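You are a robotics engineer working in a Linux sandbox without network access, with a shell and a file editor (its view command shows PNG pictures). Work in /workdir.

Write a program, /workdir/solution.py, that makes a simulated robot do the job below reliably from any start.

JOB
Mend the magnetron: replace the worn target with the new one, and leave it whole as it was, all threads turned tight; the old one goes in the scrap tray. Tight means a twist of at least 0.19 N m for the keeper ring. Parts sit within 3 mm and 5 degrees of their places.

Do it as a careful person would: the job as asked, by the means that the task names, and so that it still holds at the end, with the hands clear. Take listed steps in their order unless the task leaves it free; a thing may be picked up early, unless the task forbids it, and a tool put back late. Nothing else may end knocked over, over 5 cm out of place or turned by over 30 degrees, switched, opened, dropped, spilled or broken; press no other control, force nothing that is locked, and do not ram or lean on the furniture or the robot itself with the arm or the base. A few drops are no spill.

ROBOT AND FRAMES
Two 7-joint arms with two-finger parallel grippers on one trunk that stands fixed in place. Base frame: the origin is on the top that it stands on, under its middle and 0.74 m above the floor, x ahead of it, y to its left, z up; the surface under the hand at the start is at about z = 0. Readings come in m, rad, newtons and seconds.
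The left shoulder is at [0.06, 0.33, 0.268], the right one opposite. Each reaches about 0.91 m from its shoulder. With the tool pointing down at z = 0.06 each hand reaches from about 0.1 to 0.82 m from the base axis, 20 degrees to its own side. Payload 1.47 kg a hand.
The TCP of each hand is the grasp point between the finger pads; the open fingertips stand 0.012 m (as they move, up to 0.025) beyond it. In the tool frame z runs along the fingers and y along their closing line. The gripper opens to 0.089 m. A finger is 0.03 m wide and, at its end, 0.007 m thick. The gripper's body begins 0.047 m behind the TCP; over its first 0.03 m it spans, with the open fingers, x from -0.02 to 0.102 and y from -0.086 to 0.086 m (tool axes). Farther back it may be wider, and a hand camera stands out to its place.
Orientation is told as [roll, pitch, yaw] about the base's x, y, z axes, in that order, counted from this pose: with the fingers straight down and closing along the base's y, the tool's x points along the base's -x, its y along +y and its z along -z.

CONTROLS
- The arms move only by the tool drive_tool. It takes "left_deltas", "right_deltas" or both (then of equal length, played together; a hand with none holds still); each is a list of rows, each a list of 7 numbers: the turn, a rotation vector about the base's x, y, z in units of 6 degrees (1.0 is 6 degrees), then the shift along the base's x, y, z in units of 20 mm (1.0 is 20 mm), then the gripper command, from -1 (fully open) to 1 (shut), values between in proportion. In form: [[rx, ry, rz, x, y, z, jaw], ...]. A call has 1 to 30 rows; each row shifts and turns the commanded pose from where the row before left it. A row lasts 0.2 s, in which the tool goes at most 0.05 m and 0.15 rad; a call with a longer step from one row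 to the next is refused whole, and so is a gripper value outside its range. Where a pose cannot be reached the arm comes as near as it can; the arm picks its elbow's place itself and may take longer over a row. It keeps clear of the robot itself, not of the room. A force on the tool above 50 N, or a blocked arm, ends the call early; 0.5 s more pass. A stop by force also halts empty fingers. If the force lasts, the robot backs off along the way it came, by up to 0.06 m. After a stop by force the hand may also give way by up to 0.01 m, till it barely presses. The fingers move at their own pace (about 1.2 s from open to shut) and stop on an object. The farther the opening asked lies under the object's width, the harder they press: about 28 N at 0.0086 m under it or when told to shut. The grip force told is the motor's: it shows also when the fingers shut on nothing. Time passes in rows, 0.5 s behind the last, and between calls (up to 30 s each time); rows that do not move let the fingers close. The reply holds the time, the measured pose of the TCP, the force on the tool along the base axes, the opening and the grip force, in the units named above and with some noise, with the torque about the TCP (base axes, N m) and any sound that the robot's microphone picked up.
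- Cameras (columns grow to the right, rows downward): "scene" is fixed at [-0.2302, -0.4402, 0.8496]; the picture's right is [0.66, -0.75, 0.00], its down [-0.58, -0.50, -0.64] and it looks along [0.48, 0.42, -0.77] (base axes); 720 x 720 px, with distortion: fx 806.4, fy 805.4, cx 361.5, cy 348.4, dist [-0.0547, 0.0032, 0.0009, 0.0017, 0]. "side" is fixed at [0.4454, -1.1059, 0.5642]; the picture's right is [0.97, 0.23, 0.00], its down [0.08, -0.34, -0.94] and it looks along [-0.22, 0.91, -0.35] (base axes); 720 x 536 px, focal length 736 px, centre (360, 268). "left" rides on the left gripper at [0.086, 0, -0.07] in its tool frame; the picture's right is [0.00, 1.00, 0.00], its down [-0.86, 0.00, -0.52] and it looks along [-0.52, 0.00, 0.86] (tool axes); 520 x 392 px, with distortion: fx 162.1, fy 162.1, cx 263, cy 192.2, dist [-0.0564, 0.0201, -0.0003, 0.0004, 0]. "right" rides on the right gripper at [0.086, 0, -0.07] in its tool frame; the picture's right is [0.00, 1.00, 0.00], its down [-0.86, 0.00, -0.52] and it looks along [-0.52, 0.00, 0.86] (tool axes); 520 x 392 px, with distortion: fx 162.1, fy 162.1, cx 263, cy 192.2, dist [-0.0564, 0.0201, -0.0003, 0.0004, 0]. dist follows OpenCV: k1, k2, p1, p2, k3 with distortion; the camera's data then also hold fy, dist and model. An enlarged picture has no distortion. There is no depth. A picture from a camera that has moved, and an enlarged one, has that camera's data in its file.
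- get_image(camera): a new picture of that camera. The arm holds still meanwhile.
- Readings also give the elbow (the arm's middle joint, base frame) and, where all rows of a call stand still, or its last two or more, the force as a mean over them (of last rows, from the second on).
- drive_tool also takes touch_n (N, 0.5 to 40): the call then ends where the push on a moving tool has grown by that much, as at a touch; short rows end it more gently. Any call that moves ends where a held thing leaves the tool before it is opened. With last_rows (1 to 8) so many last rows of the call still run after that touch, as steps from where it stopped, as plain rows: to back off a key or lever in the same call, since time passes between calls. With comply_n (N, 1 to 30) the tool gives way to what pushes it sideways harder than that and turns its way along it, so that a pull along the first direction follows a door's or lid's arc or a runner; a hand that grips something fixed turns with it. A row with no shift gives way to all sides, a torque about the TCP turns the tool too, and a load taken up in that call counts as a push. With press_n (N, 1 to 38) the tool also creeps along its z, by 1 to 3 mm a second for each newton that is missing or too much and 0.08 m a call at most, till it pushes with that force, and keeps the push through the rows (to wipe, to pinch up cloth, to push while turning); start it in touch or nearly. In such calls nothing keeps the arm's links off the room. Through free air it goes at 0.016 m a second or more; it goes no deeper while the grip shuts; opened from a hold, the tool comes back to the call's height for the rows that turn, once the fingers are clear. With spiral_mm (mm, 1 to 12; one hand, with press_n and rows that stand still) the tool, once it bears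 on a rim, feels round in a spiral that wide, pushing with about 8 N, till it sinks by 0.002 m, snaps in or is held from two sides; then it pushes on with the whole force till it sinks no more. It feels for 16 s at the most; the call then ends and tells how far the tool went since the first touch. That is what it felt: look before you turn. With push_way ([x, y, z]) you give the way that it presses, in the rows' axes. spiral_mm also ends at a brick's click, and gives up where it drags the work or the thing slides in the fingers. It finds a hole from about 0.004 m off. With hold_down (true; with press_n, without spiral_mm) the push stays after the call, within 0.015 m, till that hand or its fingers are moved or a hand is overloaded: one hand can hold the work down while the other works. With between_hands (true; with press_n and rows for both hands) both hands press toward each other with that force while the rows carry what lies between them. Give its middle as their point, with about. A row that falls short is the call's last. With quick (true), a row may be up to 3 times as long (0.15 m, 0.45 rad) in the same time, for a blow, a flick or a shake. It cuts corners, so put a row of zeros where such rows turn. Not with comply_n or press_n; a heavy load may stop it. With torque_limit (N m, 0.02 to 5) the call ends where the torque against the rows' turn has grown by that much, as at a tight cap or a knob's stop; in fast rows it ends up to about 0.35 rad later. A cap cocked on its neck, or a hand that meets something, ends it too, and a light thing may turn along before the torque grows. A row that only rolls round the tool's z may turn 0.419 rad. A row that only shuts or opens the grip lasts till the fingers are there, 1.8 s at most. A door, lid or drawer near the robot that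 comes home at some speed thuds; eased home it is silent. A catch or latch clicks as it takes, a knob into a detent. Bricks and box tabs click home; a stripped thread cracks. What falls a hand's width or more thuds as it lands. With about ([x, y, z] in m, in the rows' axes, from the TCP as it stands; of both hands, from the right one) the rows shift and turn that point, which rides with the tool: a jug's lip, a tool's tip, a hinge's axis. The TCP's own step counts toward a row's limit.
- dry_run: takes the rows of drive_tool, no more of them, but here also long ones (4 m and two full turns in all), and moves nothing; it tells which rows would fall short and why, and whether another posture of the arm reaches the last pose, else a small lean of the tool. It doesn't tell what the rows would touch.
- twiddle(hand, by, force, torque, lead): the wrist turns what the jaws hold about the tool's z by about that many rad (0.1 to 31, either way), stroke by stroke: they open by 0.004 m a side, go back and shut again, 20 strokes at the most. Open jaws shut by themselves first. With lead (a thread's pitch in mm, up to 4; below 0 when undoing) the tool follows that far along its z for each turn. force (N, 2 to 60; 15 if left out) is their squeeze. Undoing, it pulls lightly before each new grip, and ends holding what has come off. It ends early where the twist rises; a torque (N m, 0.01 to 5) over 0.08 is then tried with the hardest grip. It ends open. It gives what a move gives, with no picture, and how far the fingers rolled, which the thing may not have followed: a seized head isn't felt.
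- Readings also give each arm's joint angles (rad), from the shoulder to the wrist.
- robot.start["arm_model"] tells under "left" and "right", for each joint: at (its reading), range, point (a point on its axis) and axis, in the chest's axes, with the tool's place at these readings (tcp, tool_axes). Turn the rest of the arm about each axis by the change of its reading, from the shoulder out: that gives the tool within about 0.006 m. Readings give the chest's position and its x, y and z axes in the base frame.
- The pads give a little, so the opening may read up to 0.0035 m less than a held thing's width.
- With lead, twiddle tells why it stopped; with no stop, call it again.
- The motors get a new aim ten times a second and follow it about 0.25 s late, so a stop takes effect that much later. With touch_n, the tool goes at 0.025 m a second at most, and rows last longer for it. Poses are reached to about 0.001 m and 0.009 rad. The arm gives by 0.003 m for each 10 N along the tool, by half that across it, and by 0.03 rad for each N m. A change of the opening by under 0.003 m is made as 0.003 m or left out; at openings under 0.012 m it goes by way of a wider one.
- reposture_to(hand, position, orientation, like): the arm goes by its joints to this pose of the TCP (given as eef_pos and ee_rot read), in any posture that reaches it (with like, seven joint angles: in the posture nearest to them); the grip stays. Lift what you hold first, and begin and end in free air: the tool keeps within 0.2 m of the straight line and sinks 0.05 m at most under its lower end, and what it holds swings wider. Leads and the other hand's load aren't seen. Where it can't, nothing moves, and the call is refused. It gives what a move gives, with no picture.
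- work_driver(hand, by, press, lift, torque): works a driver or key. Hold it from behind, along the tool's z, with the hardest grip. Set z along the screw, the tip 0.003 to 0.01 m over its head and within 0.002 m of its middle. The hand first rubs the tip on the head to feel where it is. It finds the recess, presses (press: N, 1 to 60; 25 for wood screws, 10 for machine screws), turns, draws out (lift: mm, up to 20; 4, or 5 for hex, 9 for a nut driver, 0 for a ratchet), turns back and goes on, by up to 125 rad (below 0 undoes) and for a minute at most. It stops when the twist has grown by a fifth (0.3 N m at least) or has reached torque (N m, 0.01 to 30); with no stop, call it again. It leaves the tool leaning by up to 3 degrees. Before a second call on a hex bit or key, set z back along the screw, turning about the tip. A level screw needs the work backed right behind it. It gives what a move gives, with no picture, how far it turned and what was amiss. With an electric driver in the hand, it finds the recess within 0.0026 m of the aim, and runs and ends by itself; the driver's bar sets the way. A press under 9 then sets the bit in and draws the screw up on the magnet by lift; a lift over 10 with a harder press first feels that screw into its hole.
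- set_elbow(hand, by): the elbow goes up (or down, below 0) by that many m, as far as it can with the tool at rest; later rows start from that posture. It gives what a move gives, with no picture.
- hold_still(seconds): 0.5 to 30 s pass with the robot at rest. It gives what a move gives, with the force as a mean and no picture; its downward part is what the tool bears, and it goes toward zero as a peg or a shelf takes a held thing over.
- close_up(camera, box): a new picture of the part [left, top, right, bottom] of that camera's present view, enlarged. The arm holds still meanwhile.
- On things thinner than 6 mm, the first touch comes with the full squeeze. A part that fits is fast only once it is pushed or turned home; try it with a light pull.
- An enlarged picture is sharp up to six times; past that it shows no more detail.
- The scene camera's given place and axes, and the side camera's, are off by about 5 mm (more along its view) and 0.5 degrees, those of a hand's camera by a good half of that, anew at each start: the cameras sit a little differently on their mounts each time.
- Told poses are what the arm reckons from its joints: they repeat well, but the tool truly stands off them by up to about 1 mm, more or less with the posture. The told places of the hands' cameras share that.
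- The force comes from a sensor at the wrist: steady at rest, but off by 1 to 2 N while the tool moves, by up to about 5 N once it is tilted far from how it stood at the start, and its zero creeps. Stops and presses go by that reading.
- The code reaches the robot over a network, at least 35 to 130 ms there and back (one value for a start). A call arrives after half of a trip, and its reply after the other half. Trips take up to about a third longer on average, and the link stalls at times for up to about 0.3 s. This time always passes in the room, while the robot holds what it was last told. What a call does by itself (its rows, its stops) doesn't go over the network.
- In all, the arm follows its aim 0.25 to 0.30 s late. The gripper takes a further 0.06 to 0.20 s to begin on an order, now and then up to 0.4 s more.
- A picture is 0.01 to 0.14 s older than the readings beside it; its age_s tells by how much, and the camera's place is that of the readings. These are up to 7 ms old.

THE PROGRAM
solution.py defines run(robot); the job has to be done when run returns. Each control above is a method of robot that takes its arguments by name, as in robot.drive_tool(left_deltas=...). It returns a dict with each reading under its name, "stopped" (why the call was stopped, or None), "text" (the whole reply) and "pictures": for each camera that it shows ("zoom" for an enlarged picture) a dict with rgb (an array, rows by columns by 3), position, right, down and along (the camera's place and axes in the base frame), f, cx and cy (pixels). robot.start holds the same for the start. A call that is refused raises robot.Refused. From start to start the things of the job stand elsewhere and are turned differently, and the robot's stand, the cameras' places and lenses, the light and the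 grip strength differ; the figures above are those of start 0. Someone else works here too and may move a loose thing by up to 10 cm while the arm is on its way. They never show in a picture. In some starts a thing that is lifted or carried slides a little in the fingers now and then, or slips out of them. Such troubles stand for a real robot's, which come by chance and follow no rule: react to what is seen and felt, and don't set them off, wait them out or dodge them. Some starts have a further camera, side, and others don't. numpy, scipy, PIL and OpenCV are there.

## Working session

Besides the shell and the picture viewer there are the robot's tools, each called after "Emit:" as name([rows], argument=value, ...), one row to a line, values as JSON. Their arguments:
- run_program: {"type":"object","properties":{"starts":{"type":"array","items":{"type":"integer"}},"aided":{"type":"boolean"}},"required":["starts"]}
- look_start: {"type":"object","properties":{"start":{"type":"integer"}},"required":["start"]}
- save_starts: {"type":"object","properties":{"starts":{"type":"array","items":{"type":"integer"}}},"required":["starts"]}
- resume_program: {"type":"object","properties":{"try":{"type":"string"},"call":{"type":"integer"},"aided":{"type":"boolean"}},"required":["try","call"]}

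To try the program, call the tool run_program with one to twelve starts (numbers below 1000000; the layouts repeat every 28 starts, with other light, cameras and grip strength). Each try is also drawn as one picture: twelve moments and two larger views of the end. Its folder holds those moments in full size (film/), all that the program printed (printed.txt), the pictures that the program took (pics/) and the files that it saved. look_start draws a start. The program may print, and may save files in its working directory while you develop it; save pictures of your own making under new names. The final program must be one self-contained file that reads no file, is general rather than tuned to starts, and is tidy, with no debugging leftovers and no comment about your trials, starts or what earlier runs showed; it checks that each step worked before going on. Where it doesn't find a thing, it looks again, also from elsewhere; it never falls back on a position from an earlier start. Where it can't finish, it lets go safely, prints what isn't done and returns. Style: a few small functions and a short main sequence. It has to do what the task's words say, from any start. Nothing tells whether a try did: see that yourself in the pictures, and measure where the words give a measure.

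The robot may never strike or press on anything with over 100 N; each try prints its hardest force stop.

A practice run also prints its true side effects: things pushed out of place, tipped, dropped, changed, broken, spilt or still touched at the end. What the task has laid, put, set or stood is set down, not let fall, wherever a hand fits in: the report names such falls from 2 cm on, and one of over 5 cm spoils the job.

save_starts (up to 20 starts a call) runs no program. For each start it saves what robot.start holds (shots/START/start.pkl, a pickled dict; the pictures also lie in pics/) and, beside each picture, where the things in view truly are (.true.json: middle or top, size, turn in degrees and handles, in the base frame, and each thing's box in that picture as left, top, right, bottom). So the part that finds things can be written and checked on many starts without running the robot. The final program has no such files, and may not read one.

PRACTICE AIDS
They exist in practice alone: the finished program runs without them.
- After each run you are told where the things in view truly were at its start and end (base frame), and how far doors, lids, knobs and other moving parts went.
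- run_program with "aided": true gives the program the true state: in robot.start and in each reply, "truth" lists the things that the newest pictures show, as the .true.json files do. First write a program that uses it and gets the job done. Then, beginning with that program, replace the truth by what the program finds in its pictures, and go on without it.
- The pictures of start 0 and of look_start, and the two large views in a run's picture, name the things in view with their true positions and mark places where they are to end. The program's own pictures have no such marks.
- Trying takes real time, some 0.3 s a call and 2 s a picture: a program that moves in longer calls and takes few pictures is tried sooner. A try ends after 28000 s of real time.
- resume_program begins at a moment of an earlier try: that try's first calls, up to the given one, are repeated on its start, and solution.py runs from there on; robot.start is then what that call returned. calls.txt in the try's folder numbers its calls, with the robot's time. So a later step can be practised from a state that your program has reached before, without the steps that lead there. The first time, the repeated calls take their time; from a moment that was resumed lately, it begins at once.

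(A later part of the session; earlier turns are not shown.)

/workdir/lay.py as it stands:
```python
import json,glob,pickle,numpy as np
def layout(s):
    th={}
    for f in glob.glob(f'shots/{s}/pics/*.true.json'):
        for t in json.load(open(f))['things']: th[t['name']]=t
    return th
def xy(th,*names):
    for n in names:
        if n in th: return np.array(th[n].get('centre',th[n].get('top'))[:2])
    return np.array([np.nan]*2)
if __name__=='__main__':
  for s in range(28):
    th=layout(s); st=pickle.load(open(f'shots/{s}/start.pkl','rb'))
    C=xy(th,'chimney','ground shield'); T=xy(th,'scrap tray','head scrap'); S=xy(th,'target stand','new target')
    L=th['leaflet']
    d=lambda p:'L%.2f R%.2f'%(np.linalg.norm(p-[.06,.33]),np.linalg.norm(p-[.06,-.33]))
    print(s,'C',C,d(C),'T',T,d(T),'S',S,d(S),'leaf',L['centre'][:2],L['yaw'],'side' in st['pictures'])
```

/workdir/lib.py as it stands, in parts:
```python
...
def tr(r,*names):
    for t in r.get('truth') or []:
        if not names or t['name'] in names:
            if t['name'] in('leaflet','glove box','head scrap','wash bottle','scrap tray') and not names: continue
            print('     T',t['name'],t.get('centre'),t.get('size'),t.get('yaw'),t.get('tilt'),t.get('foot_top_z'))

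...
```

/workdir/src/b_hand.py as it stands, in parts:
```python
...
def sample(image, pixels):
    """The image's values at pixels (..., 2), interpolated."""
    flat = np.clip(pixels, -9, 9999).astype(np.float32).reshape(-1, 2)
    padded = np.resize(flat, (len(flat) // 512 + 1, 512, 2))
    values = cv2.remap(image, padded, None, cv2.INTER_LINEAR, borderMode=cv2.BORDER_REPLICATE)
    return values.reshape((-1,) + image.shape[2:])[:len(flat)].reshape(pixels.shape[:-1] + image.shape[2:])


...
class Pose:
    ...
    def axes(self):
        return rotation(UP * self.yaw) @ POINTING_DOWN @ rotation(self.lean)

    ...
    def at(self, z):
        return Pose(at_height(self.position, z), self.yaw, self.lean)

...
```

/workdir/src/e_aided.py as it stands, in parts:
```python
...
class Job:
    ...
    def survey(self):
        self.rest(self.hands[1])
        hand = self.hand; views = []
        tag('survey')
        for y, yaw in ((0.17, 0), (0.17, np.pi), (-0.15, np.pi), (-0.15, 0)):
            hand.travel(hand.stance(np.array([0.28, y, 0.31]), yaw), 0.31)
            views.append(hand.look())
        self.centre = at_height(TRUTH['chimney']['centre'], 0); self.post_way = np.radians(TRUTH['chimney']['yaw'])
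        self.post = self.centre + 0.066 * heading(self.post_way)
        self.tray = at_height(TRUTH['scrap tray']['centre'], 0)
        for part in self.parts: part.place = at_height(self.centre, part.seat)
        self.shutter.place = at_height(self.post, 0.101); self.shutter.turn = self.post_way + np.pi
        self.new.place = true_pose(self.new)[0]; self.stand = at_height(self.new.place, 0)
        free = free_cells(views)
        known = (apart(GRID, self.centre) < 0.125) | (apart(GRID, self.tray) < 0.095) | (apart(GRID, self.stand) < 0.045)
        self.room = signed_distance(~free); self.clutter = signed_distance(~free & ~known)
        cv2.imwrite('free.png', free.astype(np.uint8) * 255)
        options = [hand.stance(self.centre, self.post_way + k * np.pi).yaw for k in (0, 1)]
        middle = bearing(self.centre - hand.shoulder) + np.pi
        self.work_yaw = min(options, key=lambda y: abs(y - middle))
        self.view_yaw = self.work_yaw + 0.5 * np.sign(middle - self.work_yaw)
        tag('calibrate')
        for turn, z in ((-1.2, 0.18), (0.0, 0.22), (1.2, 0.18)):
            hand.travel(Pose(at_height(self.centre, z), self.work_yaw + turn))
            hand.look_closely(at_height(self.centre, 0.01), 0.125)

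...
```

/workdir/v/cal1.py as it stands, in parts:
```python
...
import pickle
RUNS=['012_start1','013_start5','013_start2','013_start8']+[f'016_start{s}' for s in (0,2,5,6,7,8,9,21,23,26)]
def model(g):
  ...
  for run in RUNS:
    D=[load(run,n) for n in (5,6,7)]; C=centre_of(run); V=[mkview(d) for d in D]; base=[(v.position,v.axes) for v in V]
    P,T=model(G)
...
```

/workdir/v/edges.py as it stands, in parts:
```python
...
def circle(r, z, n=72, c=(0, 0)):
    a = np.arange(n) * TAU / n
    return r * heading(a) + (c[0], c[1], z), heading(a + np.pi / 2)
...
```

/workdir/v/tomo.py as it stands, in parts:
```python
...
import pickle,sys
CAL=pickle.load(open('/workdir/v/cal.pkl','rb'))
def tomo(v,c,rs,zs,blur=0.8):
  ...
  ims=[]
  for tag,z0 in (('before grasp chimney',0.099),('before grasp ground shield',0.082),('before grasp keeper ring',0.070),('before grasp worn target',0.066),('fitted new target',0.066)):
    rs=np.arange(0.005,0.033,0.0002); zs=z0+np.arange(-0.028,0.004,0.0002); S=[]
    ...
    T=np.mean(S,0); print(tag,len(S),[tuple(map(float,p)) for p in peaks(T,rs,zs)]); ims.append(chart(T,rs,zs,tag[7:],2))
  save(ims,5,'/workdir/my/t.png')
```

```bash
cd /workdir
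mkdir -p s2 && cat > s2/a_head.py <<'EOF'
"""Replace the worn target of a magnetron.

One arm does the work and its hand camera finds the things by their edges.
Every grasp and every fit begins with a close look and ends with a check.
Lengths are in m and angles in rad, except that shapes are drawn in mm.
"""
from dataclasses import dataclass, field
from itertools import product

import cv2
import numpy as np
from scipy import ndimage
from scipy.optimize import least_squares
from scipy.spatial.transform import Rotation

TAU = 2 * np.pi
UP = np.array([0.0, 0.0, 1.0])


class Failure(Exception):
    """The job cannot be finished."""


class Mishap(Exception):
    """A step went wrong in a way that a new attempt can mend."""


# --------------------------------------------------------------------- geometry

def unit(v):
    return v / np.maximum(np.linalg.norm(v, axis=-1, keepdims=True), 1e-12)


def wrap(angle):
    return (angle + np.pi) % TAU - np.pi


def heading(angle):
    return np.stack([np.cos(angle), np.sin(angle), np.zeros_like(angle)], axis=-1)


def bearing(v):
    return np.arctan2(v[..., 1], v[..., 0])


def rotation(vector):
    return Rotation.from_rotvec(vector).as_matrix()


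def at_height(point, z):
    return np.array([point[0], point[1], z])


def apart(a, b):
    """Horizontal distance."""
    return np.linalg.norm(np.asarray(a)[..., :2] - np.asarray(b)[..., :2], axis=-1)


def around(count):
    return np.arange(count) * TAU / count


def steps(half, step):
    return np.arange(-half, half + step / 2, step)


def lattice(xs, ys, zs=(0.0,)):
    return np.stack(np.meshgrid(xs, ys, zs, indexing="ij"), axis=-1).reshape(-1, 3)


@dataclass
class Frame:
    """Where a rigid thing is and how it is turned."""
    position: np.ndarray
    axes: np.ndarray = field(default_factory=lambda: np.eye(3))

    def __matmul__(self, inner):
        return Frame(self.place(inner.position), self.axes @ inner.axes)

    def place(self, points):
        return self.position + points @ self.axes.T

    def local(self, points):
        return (points - self.position) @ self.axes

    def seen_from(self, outer):
        return Frame(outer.local(self.position), outer.axes.T @ self.axes)

    def nudged(self, shift, turn=(0.0, 0.0, 0.0)):
        return Frame(self.position + shift, rotation(turn) @ self.axes)

    @property
    def tilt(self):
        return np.arccos(np.clip(self.axes[2, 2], -1, 1))

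    @property
    def turn(self):
        return np.arctan2(self.axes[1, 0] - self.axes[0, 1], self.axes[0, 0] + self.axes[1, 1])


EOF
cat > s2/b_shapes.py <<'EOF'
# ----------------------------------------------------------------------- shapes

class Shape:
    """A rigid body: points on its edges, the edges' directions, and a test for its inside."""

    def __init__(self, points, tangents, contains):
        self.points, self.tangents, self.contains = points, tangents, contains

    def __add__(self, other):
        return Shape(np.vstack([self.points, other.points]), np.vstack([self.tangents, other.tangents]),
                     lambda p: self.contains(p) | other.contains(p))

    def moved(self, x=0.0, y=0.0, z=0.0):
        shift = np.array([x, y, z]) / 1000
        return Shape(self.points + shift, self.tangents, lambda p: self.contains(p - shift))

    def plain(self):
        """The same body as a thing that only hides others."""
        return Shape(self.points[:0], self.tangents[:0], self.contains)

    def edges(self, frame, eye):
        """The edges that can be seen from the eye, in the body's own axes."""
        rays = unit(frame.local(eye) - self.points)
        depths = np.cumsum(np.geomspace(0.0006, 0.004, 60))[:, None, None]
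        seen = ~self.contains(self.points + depths * rays).any(axis=0)
        return self.points[seen], self.tangents[seen]


def turned(*profile, count=48):
    """A body turned about z from a closed profile of (radius, z) corners."""
    profile = np.array(profile, dtype=float)
    low = profile[:, 1].min() - 1
    section = np.zeros((int(10 * np.ptp(profile[:, 1])) + 20, int(10 * profile[:, 0].max()) + 10), np.uint8)
    cv2.fillPoly(section, [np.int32(np.round(10 * (profile - (0, low))))], 1)
    section = cv2.erode(section, np.ones((3, 3), np.uint8)).astype(bool)

    def contains(p):
        row = np.clip(1e4 * p[..., 2] - 10 * low, 0, section.shape[0] - 1)
        column = np.minimum(1e4 * np.hypot(p[..., 0], p[..., 1]), section.shape[1] - 1)
        return section[row.astype(int), column.astype(int)]

    circles = [(r * heading(around(count)) + z * UP) / 1000 for r, z in profile if r > 0]
    return Shape(np.vstack(circles), np.tile(heading(around(count) + TAU / 4), (len(circles), 1)), contains)


def disc(radius, bottom, top, count=48):
    return turned((0, bottom), (radius, bottom), (radius, top), (0, top), count=count)


def block(xs, ys, zs, spacing=5):
    """A box with its level edges."""
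    low, high = np.array([xs, ys, zs], dtype=float).T
    along_x = lattice(np.arange(low[0] + spacing / 2, high[0], spacing), ys, zs)
    along_y = lattice(xs, np.arange(low[1] + spacing / 2, high[1], spacing), zs)
    tangents = np.repeat(np.eye(3)[:2], [len(along_x), len(along_y)], axis=0)
    return Shape(np.vstack([along_x, along_y]) / 1000, tangents,
                 lambda p: np.all((1000 * p > low + 0.1) & (1000 * p < high - 0.1), axis=-1))


EOF
cat > s2/c_sight.py <<'EOF'
# --------------------------------------------------------------------- pictures

def sample(image, pixels):
    """The image's values at pixels (..., 2), interpolated."""
    flat = np.clip(pixels, -9, 9999).astype(np.float32).reshape(-1, 2)
    padded = np.resize(flat, (len(flat) // 1024 + 1, 1024, 2))
    values = cv2.remap(image, padded, None, cv2.INTER_LINEAR, borderMode=cv2.BORDER_REPLICATE)
    return values.reshape((-1,) + image.shape[2:])[:len(flat)].reshape(pixels.shape[:-1] + image.shape[2:])


class View:
    """A picture and the camera that took it; the mount error corrects the camera's told place."""

    def __init__(self, picture, mount_error=np.zeros(6)):
        self.rgb = np.asarray(picture["rgb"], dtype=np.float32)
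        self.told = Frame(np.array(picture["position"], dtype=float),
                          np.array([picture["right"], picture["down"], picture["along"]], dtype=float).T)
        self.focal = np.array([picture["f"], picture.get("fy", picture["f"])])
        self.centre = np.array([picture["cx"], picture["cy"]])
        self.dist = picture.get("dist")
        self.gradients = {}
        self.correct(mount_error)

    def correct(self, mount_error):
        self.camera = self.told @ Frame(mount_error[:3], rotation(mount_error[3:]))

    def project(self, points):
        local = self.camera.local(points)
        xy = local[..., :2] / np.maximum(local[..., 2:], 1e-3)
        if self.dist is not None:
            r2 = np.minimum(np.sum(xy ** 2, axis=-1, keepdims=True), 9.0)
            xy = xy * (1 + self.dist[0] * r2 + self.dist[1] * r2 ** 2)
        return xy * self.focal + self.centre

    def inside(self, pixels):
        height, width = self.rgb.shape[:2]
        return (abs(pixels[..., 0] - width / 2) < width / 2 - 4) & (abs(pixels[..., 1] - height / 2) < height / 2 - 4)

    def outline(self, points, tangents):
        """Pixels of edge points, and the edges' normals in the picture."""
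        pixels = self.project(points)
        return pixels, unit(self.project(points + 1e-4 * tangents) - pixels)[..., ::-1] * (1, -1)

    def contrast(self, pixels, normals, blur):
        """How clearly the picture shows an edge with this normal at these pixels, from 0 to 1."""
        if blur not in self.gradients:
            logs = cv2.GaussianBlur(np.log(self.rgb + 20), (0, 0), blur)
            gx, gy = (cv2.Sobel(logs, -1, *order, scale=blur / 8) for order in ((1, 0), (0, 1)))
            self.gradients[blur] = np.stack([np.sum(g, axis=-1) for g in (gx * gx, gx * gy, gy * gy)], axis=-1)
        xx, xy, yy = np.moveaxis(sample(self.gradients[blur], pixels), -1, 0)
        nx, ny = np.moveaxis(normals.astype(np.float32), -1, 0)
        across = np.maximum(nx * nx * xx + 2 * nx * ny * xy + ny * ny * yy, 0)
        strength = np.maximum(np.sqrt(across) - 2 * np.sqrt(np.maximum(xx + yy - across, 0)), 0)
        return self.inside(pixels) * strength / (strength + 0.025)

    def nearest_edges(self, pixels, normals, reach):
        """The best edge within reach along each normal: how far off it is, and its contrast."""
        offsets = steps(reach + 0.5, 0.5)
        line = self.contrast(pixels[:, None] + offsets[:, None] * normals[:, None], normals[:, None], 1.0)
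        before, here, after = line[:, :-2], line[:, 1:-1], line[:, 2:]
        peaks = here * ((here > before) & (here >= after) & (here > 0.2))
        exact = offsets[1:-1] + 0.25 * (before - after) / np.minimum(before - 2 * here + after, -1e-6)
        best = np.arange(len(line)), np.argmax(peaks * np.exp(-(offsets[1:-1] / (0.6 * reach)) ** 2), axis=1)
        return np.where(peaks[best] > 0, exact[best], 0), peaks[best]


def match_edges(layout, spread, reaches):
    """Adjust parameters, each free by about its spread, until the model's edges lie on the pictures'.

    layout(parameters) gives (view, points, tangents) for each picture.
    Returns the parameters and the share of the edges that were found.
    """
    def misses(x):
        gaps = [weights * np.sum((view.project(points) - pixels) * normals, axis=-1)
                for (view, points, _), (pixels, normals, weights) in zip(layout(x * spread), targets)]
        return np.concatenate(gaps + [0.3 * x])

    x = np.zeros(len(spread))
    for reach in reaches:
        targets = []
        for view, points, tangents in layout(x * spread):
            pixels, normals = view.outline(points, tangents)
            offsets, weights = view.nearest_edges(pixels, normals, reach)
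            targets.append((pixels + offsets[:, None] * normals, normals, weights))
        fit = least_squares(misses, x, loss="cauchy", f_scale=reach / 6, max_nfev=6)
        x = fit.x
    weights = np.concatenate([target[2] for target in targets])
    return x * spread, np.mean(abs(fit.fun[:len(weights)]) < weights)


def scan(shape, frame, shifts, views, blur):
    """How well the pictures show the shape at each of the shifts from the frame."""
    total = np.zeros(len(shifts))
    for view in views:
        points, tangents = shape.edges(frame, view.camera.position)
        points, tangents = frame.place(points), tangents @ frame.axes.T
        if len(shifts) > 500:
            points, tangents = (a[::len(a) // 100 + 1] for a in (points, tangents))
        total += view.contrast(*view.outline(points + shifts[:, None], tangents), blur).mean(axis=1)
    return total / len(views)


def refine(shape, frame, views, spread, reaches=(6, 4, 3, 2.5)):
    """The shape's exact frame, given a near one, and the share of its edges that were found."""
    seen = [(view, *shape.edges(frame, view.camera.position)) for view in views]

    def layout(step):
        moved = frame.nudged(step[:3], step[3:])
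        return [(view, moved.place(points), tangents @ moved.axes.T) for view, points, tangents in seen]

    step, support = match_edges(layout, np.array(spread), reaches)
    return frame.nudged(step[:3], step[3:]), support


EOF
cat > v/d2.py <<'EOF'
import glob,pickle,sys,json,os
sys.path.insert(0,'/workdir'); os.chdir('/workdir')
for _f in os.environ.get('MODS','a_head b_shapes c_sight').split(): exec(compile(open(f'/workdir/s2/{_f}.py').read(),_f,'exec'))
import lay
np.set_printoptions(suppress=True,linewidth=170)
RUNS=['012_start1','013_start5','013_start2','013_start8']+[f'016_start{s}' for s in (0,2,5,6,7,8,9,21,23,26)]
def load(run,n):
    d=pickle.load(open(f'/workdir/runs/{run}/data/{n:03d}.pkl','rb')); d['n']=n; d['run']=run; return d
def loadall(run): return [load(run,int(f[-7:-4])) for f in sorted(glob.glob(f'/workdir/runs/{run}/data/*.pkl'))]
def tru(d,name):
    for t in d['truth'] or []:
        if t['name']==name: return t
def centre_of(run): return np.append(lay.xy(lay.layout(int(run.split('start')[1]) % 28), 'chimney', 'ground shield'), 0)
def draw(view,pts,scale=1,col=(255,0,0),im=None):
    if im is None:
        im=np.clip(view.rgb,0,255).astype(np.uint8).copy()
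        if scale!=1: im=cv2.resize(im,None,fx=scale,fy=scale,interpolation=cv2.INTER_CUBIC if scale>1 else cv2.INTER_AREA)
    for q in view.project(np.reshape(pts,(-1,3))):
        q=(q+0.5)*scale-0.5
        if np.all(abs(q)<5000): cv2.circle(im,(int(round(q[0])),int(round(q[1]))),1 if scale>1 else 0,col,-1)
    return im
def label(im,t): cv2.putText(im,t,(3,14),0,0.45,(255,255,0),1); return im
def save(ims,nc,name='my/t.png'):
    ims=list(ims)
    while len(ims)%nc: ims.append(ims[0]*0)
    cv2.imwrite(name,np.vstack([np.hstack(ims[i:i+nc]) for i in range(0,len(ims),nc)])[...,::-1])
def ortho(v,c,half,res):
    g=np.arange(-half,half,res); P=np.stack(np.meshgrid(c[0]-g,c[1]-g,[c[2]],indexing='ij'),-1)[:,:,0]
    return sample(v.rgb,v.project(P)).astype(np.uint8)
EOF
cat > v/cal2.py <<'EOF'
from d2 import *
NAMES='hx hy zp rf zf rd zd0 zd1 rk zk yk sw zs'.split()
G0=np.array([65,90,8,56.5,20,28,101,103,10.5,131,65.5,5,104.])
SG=np.array([.5,.5,1,1,3,.3,.2,.2,1,.2,.3,1,1])
def model(g):
    hx,hy,zp,rf,zf,rd,zd0,zd1,rk,zk,yk,sw,zs=g
    return (block((-hx,hx),(-hy,hy),(0,zp))+turned((0,8),(rf,zf),(0,zf))+disc(56,8,zf-1).plain()+disc(29.5,15,75).plain()+disc(26,75,99).plain()+disc(rd,zd0,zd1)
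        +(turned((0,125),(rk,zk),(0,zk),count=24)+disc(11,101,130).plain()+disc(6,8,101).plain()).moved(y=-yk)+block((-sw,sw),(-55,-28),(101,zs)).plain())
CAL=pickle.load(open('v/cal.pkl','rb'))
S=np.array([.003]*3+[.005]*3+[.0007]*3+[.004])
data=[]
for run in RUNS:
    data.append((run,centre_of(run),[View(load(run,n)['picture']) for n in (5,6,7)]))
X=np.array([CAL[r] for r in RUNS]); g=G0.copy()
for it,reach in enumerate((5,4,3,2.5,2.5)):
    m=model(g); dm=[(model(g+0.01*e).points-m.points)/0.01 for e in np.eye(len(g))]
    A=[];B=[]
    for k,(run,C,V) in enumerate(data):
        for v in V:
            def pix(x,P):
                v.correct(x[:6]); return v.project(Frame(C+x[6:9],rotation(UP*x[9])).place(P))
            x=X[k]; v.correct(x[:6]); f=Frame(C+x[6:9],rotation(UP*x[9]))
            rays=unit(f.local(v.camera.position)-m.points); seen=~m.contains(m.points+np.cumsum(np.geomspace(0.0006,0.004,60))[:,None,None]*rays).any(0)
            P=m.points[seen]; px,n=v.outline(f.place(P),m.tangents[seen]@f.axes.T); off,w=v.nearest_edges(px,n,reach); w=w/np.sqrt(1+(off/(reach/4))**2)
            J=np.zeros((len(P),X.size+len(g)))
            for j in range(10): J[:,k*10+j]=np.sum((pix(x+1e-5*np.eye(10)[j],P)-px)*n,-1)/1e-5
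            for j in range(len(g)): J[:,X.size+j]=np.sum((pix(x,P+0.01*dm[j][seen])-px)*n,-1)/0.01
            A.append(J*w[:,None]/2); B.append(off*w/2)
    s=np.concatenate([np.tile(S,len(X)),SG]); cur=np.concatenate([X.ravel(),g-G0])
    d=np.linalg.lstsq(np.vstack(A+[np.diag(1/s)]),np.concatenate(B+[-cur/s]),rcond=None)[0]
    X=X+d[:X.size].reshape(X.shape); g=g+d[X.size:]
    print(dict(zip(NAMES,np.round(g,2).tolist())),np.sqrt(np.mean(np.concatenate(B)**2))*2)
print(np.round(1000*X,1)); print(np.round(1000*X.mean(0),1))
pickle.dump(dict(zip(RUNS,X)),open('v/cal2.pkl','wb'))
ims=[]
for k in (4,10):
  run,C,V=data[k]; x=X[k]; f=Frame(C+x[6:9],rotation(UP*x[9]))
  for v in V: v.correct(x[:6]); ims.append(draw(v,f.place(model(g).edges(f,v.camera.position)[0])))
save(ims,3)
EOF
time python v/cal2.py
```

```text
{'hx': 65.32, 'hy': 90.61, 'zp': 5.59, 'rf': 56.72, 'zf': 17.27, 'rd': 28.07, 'zd0': 101.7, 'zd1': 103.03, 'rk': 10.37, 'zk': 130.22, 'yk': 65.78, 'sw': 5.0, 'zs': 104.0} 0.5141665256054063
{'hx': 65.36, 'hy': 90.69, 'zp': 5.36, 'rf': 56.68, 'zf': 16.32, 'rd': 28.06, 'zd0': 101.82, 'zd1': 103.13, 'rk': 10.38, 'zk': 130.03, 'yk': 65.95, 'sw': 5.0, 'zs': 104.0} 0.3849568642588362
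{'hx': 65.32, 'hy': 90.64, 'zp': 5.47, 'rf': 56.61, 'zf': 16.28, 'rd': 28.04, 'zd0': 101.77, 'zd1': 103.19, 'rk': 10.41, 'zk': 130.02, 'yk': 66.03, 'sw': 5.0, 'zs': 104.0} 0.3200244494524347
{'hx': 65.28, 'hy': 90.58, 'zp': 5.57, 'rf': 56.53, 'zf': 16.46, 'rd': 28.02, 'zd0': 101.69, 'zd1': 103.22, 'rk': 10.42, 'zk': 130.09, 'yk': 66.05, 'sw': 5.0, 'zs': 104.0} 0.2863672472308879
{'hx': 65.26, 'hy': 90.55, 'zp': 5.61, 'rf': 56.46, 'zf': 16.67, 'rd': 28.01, 'zd0': 101.66, 'zd1': 103.23, 'rk': 10.44, 'zk': 130.12, 'yk': 66.08, 'sw': 5.0, 'zs': 104.0} 0.28665113019897687
[[-0.2  0.1  1.3  0.1  5.   0.2  0.2  0.2  0.1 -1.6]
 [ 1.4  2.6  1.2 -4.7 -2.4  1.8 -1.6  0.1 -0.   1.9]
 [-0.9 -0.7  3.2  1.2  2.8 -2.4  1.4  0.6  0.2 -2.3]
 [-2.4  2.9 -4.8  5.9 -1.6  1.4  0.2 -0.3 -0.3  1. ]
 [-0.4 -0.6  4.6 -0.4  1.1  4.  -0.2 -0.4  0.2  1.7]
 [-0.9 -1.   2.7  0.3  3.1 -2.6  1.2  0.3  0.1 -2.5]
 [ 1.8  1.9  1.2 -7.2 -2.6  2.2 -1.5 -0.6 -0.   2.3]
 [ 1.6 -0.6 -5.3  4.3 -1.2 -3.5  0.3 -0.2 -0.2 -1.3]
 [-0.3  0.6  8.   0.9  2.6 -1.1  0.6 -0.6  0.4 -1.5]
 [-2.4  2.8 -4.8  5.4 -1.8  1.   0.2 -0.1 -0.3  0.8]
 [ 1.5 -0.4  2.3 -0.5  0.9 -0.2  0.2  0.1  0.1 -0.2]
 [ 2.  -2.8 -1.3 -0.2  2.   1.3  0.5  0.4  0.   0.4]
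 [-1.2 -2.5  6.  -0.1  2.2  2.5  0.2 -0.6  0.4  0.5]
 [ 0.9 -0.1 -0.5  1.2 -0.   2.  -0.1  1.1 -0.   1.3]]
[0.  0.1 1.  0.4 0.7 0.5 0.1 0.  0.  0. ]
real	0m3.112s
user	0m3.656s
sys	0m0.234s
```

View /workdir/my/t.png

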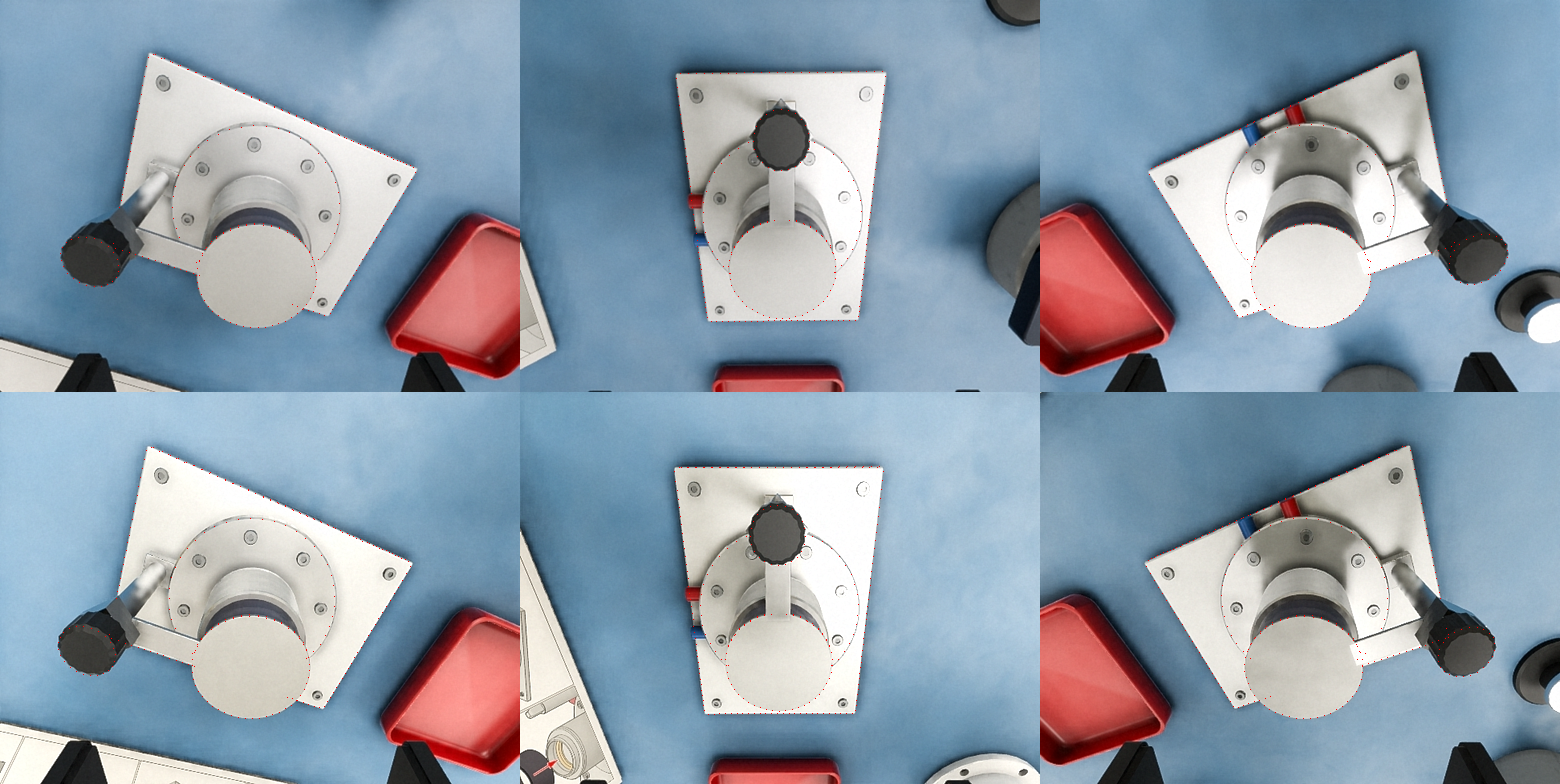

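```bash
cd /workdir && cat > v/prof.py <<'EOF'
from d2 import *
CAL=pickle.load(open('v/cal2.pkl','rb'))
ALL=[d for r in RUNS for d in loadall(r)]
PROF={
'chimney':[(23.2,0),(26,0),(26,23.3),(25.3,24),(23.9,24),(23.2,22.6)],
'ground shield':[(27,0),(29.5,0),(29.5,42),(28.5,43),(22.5,43),(22.5,48.6),(21.2,50),(19.6,50),(19.6,40),(27,40)],
'keeper ring':[(22.6,0),(25.3,0),(25.3,14),(24.3,15),(17.8,15),(16.3,13.4),(16.3,12),(22.6,12)],
'worn target':[(0,0),(19,0),(19,6),(15.4,6),(11,2.5),(6.5,6),(0,6)],
'new target':[(0,0),(19,0),(19,6),(0,6)]}
def tframe(d,name,x):
    t=tru(d,name)
    if not t or t['tilt']>0: return None
    c=np.array(t['centre']); z=t['foot_top_z'][0]
    if name=='keeper ring': z=(t['foot_top_z'][0]+t['foot_top_z'][1])/2-0.0075
    return Frame(np.array([c[0],c[1],z])+x[6:9])
DEPTHS=np.cumsum(np.geomspace(0.0006,0.004,60))[:,None,None]
for name in sys.argv[1:]:
    g0=np.array(PROF[name],float); g=g0.copy(); items=[]
    for d in ALL:
        if d['tag'].endswith(name) and d['tag'].split()[0] in ('before','gripped','lifted','over','set','touched','fitted') and d['picture']['f']>300:
            x=CAL[d['run']]; f=tframe(d,name,x)
            if f is None: continue
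            v=View(d['picture'],x[:6])
            if not v.inside(v.project(f.position)): continue
            sh=lattice(steps(0.002,0.0005),steps(0.002,0.0005)); f0=f
            f=f.nudged(sh[np.argmax(scan(turned(*g),f,sh,[v],1.5))])
            items.append([d,v,f0,np.concatenate([f.position-f0.position,np.zeros(2)])])
    S=np.array([.0015,.0015,.0005,.006,.006]); idx=np.where(g[:,0]>0)[0]
    for reach in (5,4,3,3,2.5,2.5,2.5):
        m=turned(*g); cid=np.repeat(idx,48); rad=unit(m.points*(1,1,0))
        H=np.diag(np.full(g.size,1/0.7**2)); b=-(g-g0).ravel()/0.7**2; found=np.zeros(len(g)); tot=np.zeros(len(g)); back=[]
        for it in items:
            d,v,f0,x=it; F=lambda x:f0.nudged(x[:3],np.append(x[3:],0)); f=F(x)
            seen=~m.contains(m.points+DEPTHS*unit(f.local(v.camera.position)-m.points)).any(0); P=m.points[seen]
            px,n=v.outline(f.place(P),m.tangents[seen]@f.axes.T); off,w=v.nearest_edges(px,n,reach); w=w/np.sqrt(1+(off/(reach/5))**2)/2
            np.add.at(found,cid[seen],(w>0)&(abs(off)<1)); np.add.at(tot,cid[seen],1)
            dd=lambda Q:np.sum((v.project(Q)-px)*n,-1)
            Jp=np.stack([dd(F(x+1e-5*e).place(P))/1e-5 for e in np.eye(5)],1)*w[:,None]
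            Jg=np.zeros((len(P),g.size)); i=np.arange(len(P))
            Jg[i,2*cid[seen]]=dd(f.place(P+1e-5*rad[seen]))/0.01*w; Jg[i,2*cid[seen]+1]=dd(f.place(P+1e-5*UP))/0.01*w
            r=off*w; Hp=np.linalg.inv(Jp.T@Jp+np.diag(1/S**2)); bp=Jp.T@r-x/S**2; W=Jg.T@Jp
            H+=Jg.T@Jg-W@Hp@W.T; b+=Jg.T@r-W@Hp@bp; back.append((Hp,bp,W))
        dg=np.linalg.solve(H,b); g=g+dg.reshape(g.shape)
        for it,(Hp,bp,W) in zip(items,back): it[3]=it[3]+Hp@(bp-W.T@dg)
    X=np.array([it[3] for it in items])*1000
    print(name,len(items),'mean',X.mean(0).round(2),'sd',X.std(0).round(2))
    for q,a,t in zip(g,found,tot): print('  ',q.round(2),f'{a/max(t,1):.2f}',round(t/len(items)))
EOF
time python v/prof.py chimney 'ground shield' 'keeper ring' 'worn target' 'new target'
```

```text
chimney 88 mean [-0.04  0.    0.02 -0.76  0.19] sd [0.47 0.39 0.35 1.12 0.93]
   [23.06  1.18] 0.66 22
   [26.03  0.36] 0.94 20
   [25.95 23.49] 0.70 25
   [25.67 24.27] 0.77 48
   [24.03 24.27] 0.87 48
   [23.03 23.14] 0.90 48
ground shield 116 mean [ 0.02 -0.09  0.02 -0.51  0.27] sd [0.45 0.35 0.43 1.63 0.99]
   [26.81  1.02] 0.48 6
   [29.65  0.41] 0.77 19
   [29.66 42.43] 0.85 33
   [28.69 43.61] 0.89 40
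   [22.78 43.63] 0.88 19
   [22.77 49.16] 0.88 38
   [21.37 50.6 ] 0.87 48
   [19.58 50.28] 0.93 48
   [19.63 40.04] 0.86 24
   [27. 40.] 0.00 0
keeper ring 114 mean [-0.04 -0.07  0.01 -0.7   0.44] sd [0.5  0.37 0.36 1.25 1.48]
   [22.23  1.08] 0.57 15
   [25.53  0.45] 0.83 20
   [25.6  13.91] 0.82 33
   [24.69 15.18] 0.90 48
   [17.96 15.15] 0.85 48
   [16.54 13.47] 0.83 48
   [16.67 11.98] 0.63 26
   [22.6 12. ] 0.00 0
worn target 62 mean [-0.24 -0.07  0.02  0.12  0.26] sd [0.48 0.29 0.25 1.04 0.65]
   [0. 0.] 0.00 0
   [19.06  0.56] 0.79 19
   [19.12  5.95] 0.71 48
   [15.4  6.6] 0.99 48
   [11.02  2.68] 0.78 47
   [6.64 6.65] 0.99 48
   [0. 6.] 0.00 0
new target 37 mean [-0.01  0.    0.    0.29  0.22] sd [0.38 0.46 0.09 0.49 0.47]
   [0. 0.] 0.00 0
   [19.11  0.33] 0.80 21
   [19.15  5.87] 0.73 48
   [0. 6.] 0.00 0
real	0m18.123s
user	0m15.867s
sys	0m2.157s
```

```bash
cd /workdir && cat > v/look1.py <<'EOF'
from d2 import *
CAL=pickle.load(open('v/cal2.pkl','rb'))
def g(run,tag,k=0):
    d=[d for d in loadall(run) if d['tag']==tag][k]; return d,View(d['picture'],CAL[run][:6])
ims=[]
def grid(im,half,res,step=0.01):
    im=im.copy(); n=im.shape[0]
    for a in np.arange(-np.floor(half/step)*step,half,step):
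        for b in np.arange(-np.floor(half/step)*step,half,step):
            cv2.circle(im,(int(round((half-a)/res)),int(round((half-b)/res))),2 if abs(a)+abs(b)<1e-6 else 1,(0,255,0),-1)
    return im
run='016_start26'; x=CAL[run]; C=centre_of(run)+x[6:9]
d,v=g(run,'before grasp shutter'); ims.append(label(grid(ortho(v,C+(0,-0.046,0.104),0.048,0.00024),0.048,0.00024),'shutter z104 c(0,-46)'))
d,v=g(run,'set down shutter'); im=cv2.resize(v.rgb[:,64:456].astype(np.uint8),(400,400)); ims.append(im)
d,v=g(run,'seat keeper ring'); im=cv2.resize(v.rgb[:,64:456].astype(np.uint8),(400,400)); ims.append(im)
d,v=g(run,'before grasp new target'); im=cv2.resize(v.rgb[:,64:456].astype(np.uint8),(400,400)); ims.append(im)
run='016_start8'; x=CAL[run]
v=View(load(run,4)['picture'],x[:6]); ims.append(label(grid(ortho(v,np.array([0.215,0.18,0.026]),0.1,0.0005),0.1,0.0005,0.02),'tray z26'))
v=View(load(run,1)['picture'],x[:6]); ims.append(label(grid(ortho(v,np.array([0.215,0.18,0.026]),0.1,0.0005),0.1,0.0005,0.02),'tray z26'))
run='016_start23'; x=CAL[run]
v=View(load(run,43)['picture'],x[:6]); ims.append(label(grid(ortho(v,np.array([0.04,0,0.02]),0.1,0.0005),0.1,0.0005,0.02),'mast z20 c(40,0)'))
run='016_start21'; x=CAL[run]
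v=View(load(run,27)['picture'],x[:6]); ims.append(label(grid(ortho(v,np.array([0.0,0,0.02]),0.1,0.0005),0.1,0.0005,0.02),'mast z20'))
save(ims,4)
EOF
python v/look1.py
```

```text
(no output)
```

View /workdir/my/t.png

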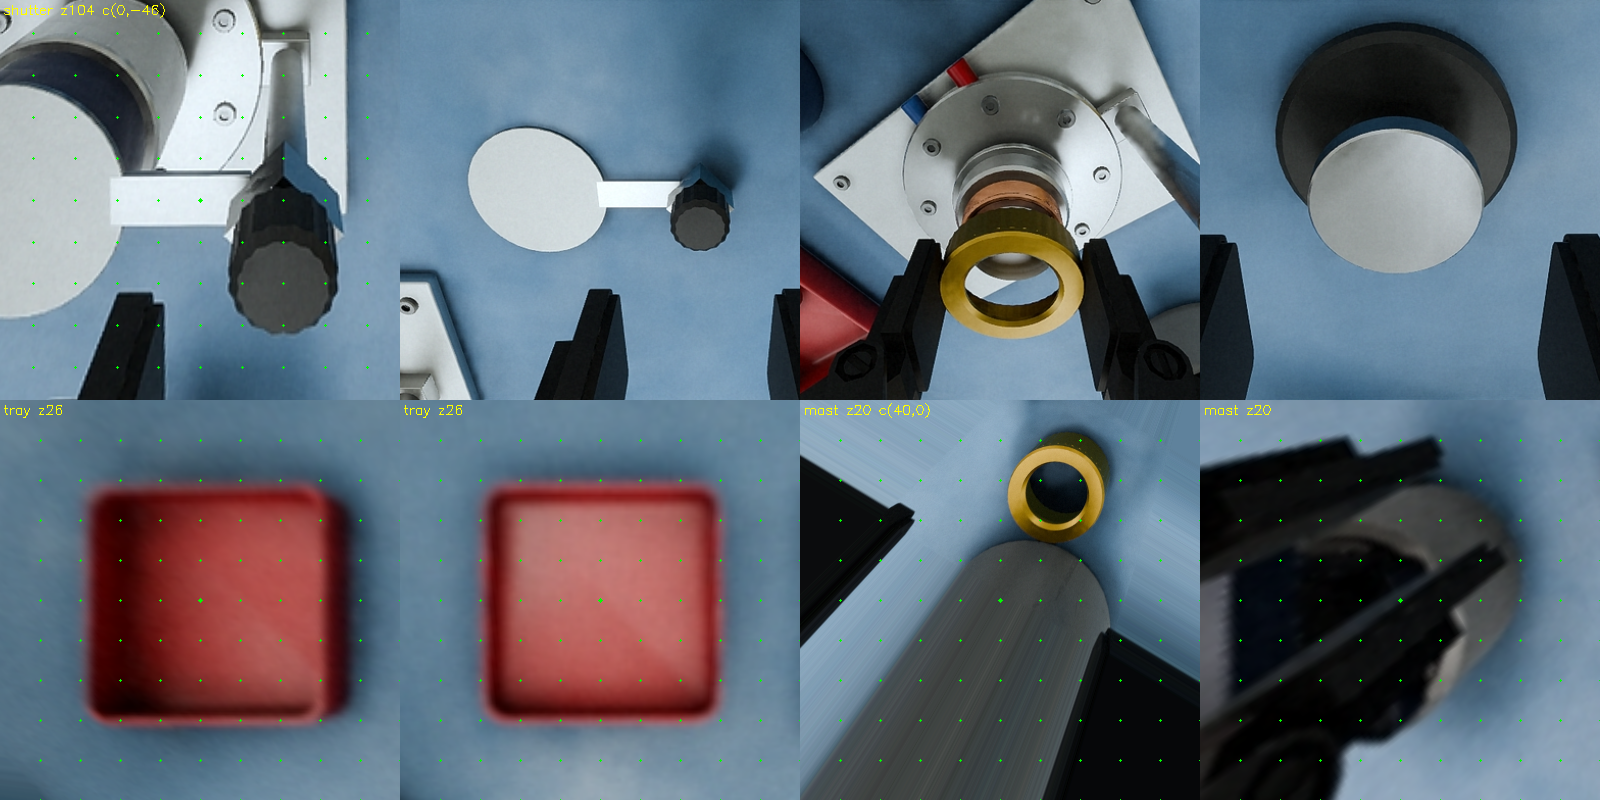

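```bash
cd /workdir && cat > v/prof2.py <<'EOF'
from d2 import *
CAL=pickle.load(open('v/cal2.pkl','rb'))
ALL=[d for r in RUNS for d in loadall(r)]
DEPTHS=np.cumsum(np.geomspace(0.0006,0.004,60))[:,None,None]
def bundle(model,g0,sg,items,S,reaches=(6,5,4,3,3,2.5,2.5)):
    g=g0.copy(); S=np.array(S)
    for reach in reaches:
        m=model(g); dm=[(model(g+0.01*e).points-m.points) for e in np.eye(len(g))]
        H=np.diag(1/sg**2); b=-(g-g0)/sg**2; back=[]; fo=[]
        for it in items:
            d,v,f0,x=it; F=lambda x:f0.nudged(x[:3],x[3:]); f=F(x)
            seen=~m.contains(m.points+DEPTHS*unit(f.local(v.camera.position)-m.points)).any(0); P=m.points[seen]
            px,n=v.outline(f.place(P),m.tangents[seen]@f.axes.T); off,w=v.nearest_edges(px,n,reach); w=w/np.sqrt(1+(off/(reach/5))**2)/2
            fo.append(np.mean((w>0)&(abs(off)<1))); dd=lambda Q:np.sum((v.project(Q)-px)*n,-1)
            Jp=np.stack([dd(F(x+1e-5*e).place(P))/1e-5 for e in np.eye(6)],1)*w[:,None]
            Jg=np.stack([dd(f.place(P+q[seen]))/0.01 for q in dm],1)*w[:,None]
            r=off*w; Hp=np.linalg.inv(Jp.T@Jp+np.diag(1/S**2)); bp=Jp.T@r-x/S**2; W=Jg.T@Jp
            H=H+Jg.T@Jg-W@Hp@W.T; b=b+Jg.T@r-W@Hp@bp; back.append((Hp,bp,W))
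        dg=np.linalg.solve(H,b); g=g+dg
        for it,(Hp,bp,W) in zip(items,back): it[3]=it[3]+Hp@(bp-W.T@dg)
    X=np.array([it[3] for it in items])*1000
    print(len(items),'g',g.round(2),'\n mean',X.mean(0).round(2),'sd',X.std(0).round(2),'support',np.percentile(fo,[0,50,100]).round(2))
    ims=[]
    for it in items[::max(1,len(items)//3)][:3]:
        d,v,f0,x=it; f=f0.nudged(x[:3],x[3:]); ims.append(draw(v,f.place(model(g).edges(f,v.camera.position)[0])))
    return ims
def gather(test,fr,model,g0,rng=0.002):
    items=[]
    for d in ALL:
        if not test(d): continue
        x=CAL[d['run']]; f0=fr(d)
        if f0 is None: continue
        f0=f0.nudged(x[6:9]); v=View(d['picture'],x[:6])
        if not v.inside(v.project(f0.position)): continue
        sh=lattice(steps(rng,0.0005),steps(rng,0.0005)); s=sh[np.argmax(scan(model(g0),f0,sh,[v],1.5))]
        items.append([d,v,f0,np.concatenate([s,np.zeros(3)])])
    return items
def shutter(g):
    rd,z0,z1,xd,sw,zs0,zs1,rk,zk=g
    return (disc(rd,z0,z1).moved(x=xd)+block((12,41),(-sw,sw),(zs0,zs1),2)+turned((0,20),(rk,zk),(0,zk),count=32)+disc(11,0,29).plain())
def sf(d):
    t=tru(d,'shutter')
    if not t or t['tilt']>0: return
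    yaw=np.radians(t['yaw']); c=np.array(t['centre'])+0.041*heading(yaw)
    return Frame(at_height(c,t['foot_top_z'][0]),rotation(UP*(yaw+np.pi)))
g0=np.array([28,0.6,2.2,66,6,0,3,10.4,29.2])
ims=bundle(shutter,g0,np.array([.3,.5,.5,.3,1,1,1,.5,.5]),gather(lambda d:d['tag'].endswith('shutter') and d['tag'].split()[0] not in('seat','spot'),sf,shutter,g0),[.001,.001,.0005,.008,.008,.015])
def stand(g):
    r0,z0,r1,z1,rp=g
    return turned((0,0),(r0,0),(r0,z0),(r1,z1),(rp,z1),(rp,26),(0,26))+turned((0,0),(19.1,0.3),(19.15,5.9),(0,5.9)).moved(z=26)
def tf(d):
    t=tru(d,'new target'); return Frame(at_height(t['centre'],0)) if t else None
g0=np.array([30,4,28,6,11.])
ims+=bundle(stand,g0,np.array([.3,2,2,2,3]),gather(lambda d:d['tag'] in('before grasp new target','gripped new target'),tf,stand,g0),[.001,.001,.0003,.002,.002,1e-6],(12,10,8,6,5,4,3,2.5))
def tray(g):
    o,i,z,fl=g
    b=lambda lo,hi:(block((lo,hi),(-45,45),(4,z),5))
    P=[];T=[]
    for k in range(4):
        R=rotation(UP*k*TAU/4)
        for r,zz in ((o,z),(i,z),(fl,4)):
            p=lattice([r],np.arange(-42,43,6.),[zz])/1000; P.append(p@R.T); T.append(np.tile(R[:,1],(len(p),1)))
    return Shape(np.vstack(P),np.vstack(T),lambda p:(abs(np.max(abs(p[...,:2]),-1)-0.058)<0.0015)&(p[...,2]<0.025))
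def yf(d):
    t=tru(d,'scrap tray'); return Frame(at_height(t['centre'],0),rotation(UP*np.radians(t['yaw']))) if t else None
g0=np.array([60,56.5,26,54.])
ims+=bundle(tray,g0,np.array([1,2,1,3]),gather(lambda d:d['tag'] in('survey','over spot worn target','set down worn target','spot','dropped worn target'),yf,tray,g0),[.001,.001,.0003,.002,.002,.01])
save(ims,3)
EOF
time python v/prof2.py
```

```text
84 g [28.01  2.15  2.16 66.37  5.97  0.03  2.37 10.88 28.59] 
 mean [ 0.1   0.42  0.01  0.72  1.42 -0.36] sd [0.45 0.47 0.14 1.88 1.48 3.36] support [0.49 0.77 0.85]
12 g [30.07  5.67 28.12  7.84 12.11] 
 mean [ 0.14 -0.04 -0.02  0.15  0.08 -0.  ] sd [0.33 0.27 0.11 0.19 0.22 0.  ] support [0.62 0.74 0.83]
60 g [59.6  58.11 23.58 53.54] 
 mean [ 0.24 -0.03  0.    0.02  0.02  0.26] sd [0.43 0.42 0.04 0.06 0.03 0.73] support [0.07 0.66 1.  ]
real	0m8.408s
user	0m7.007s
sys	0m1.328s
```

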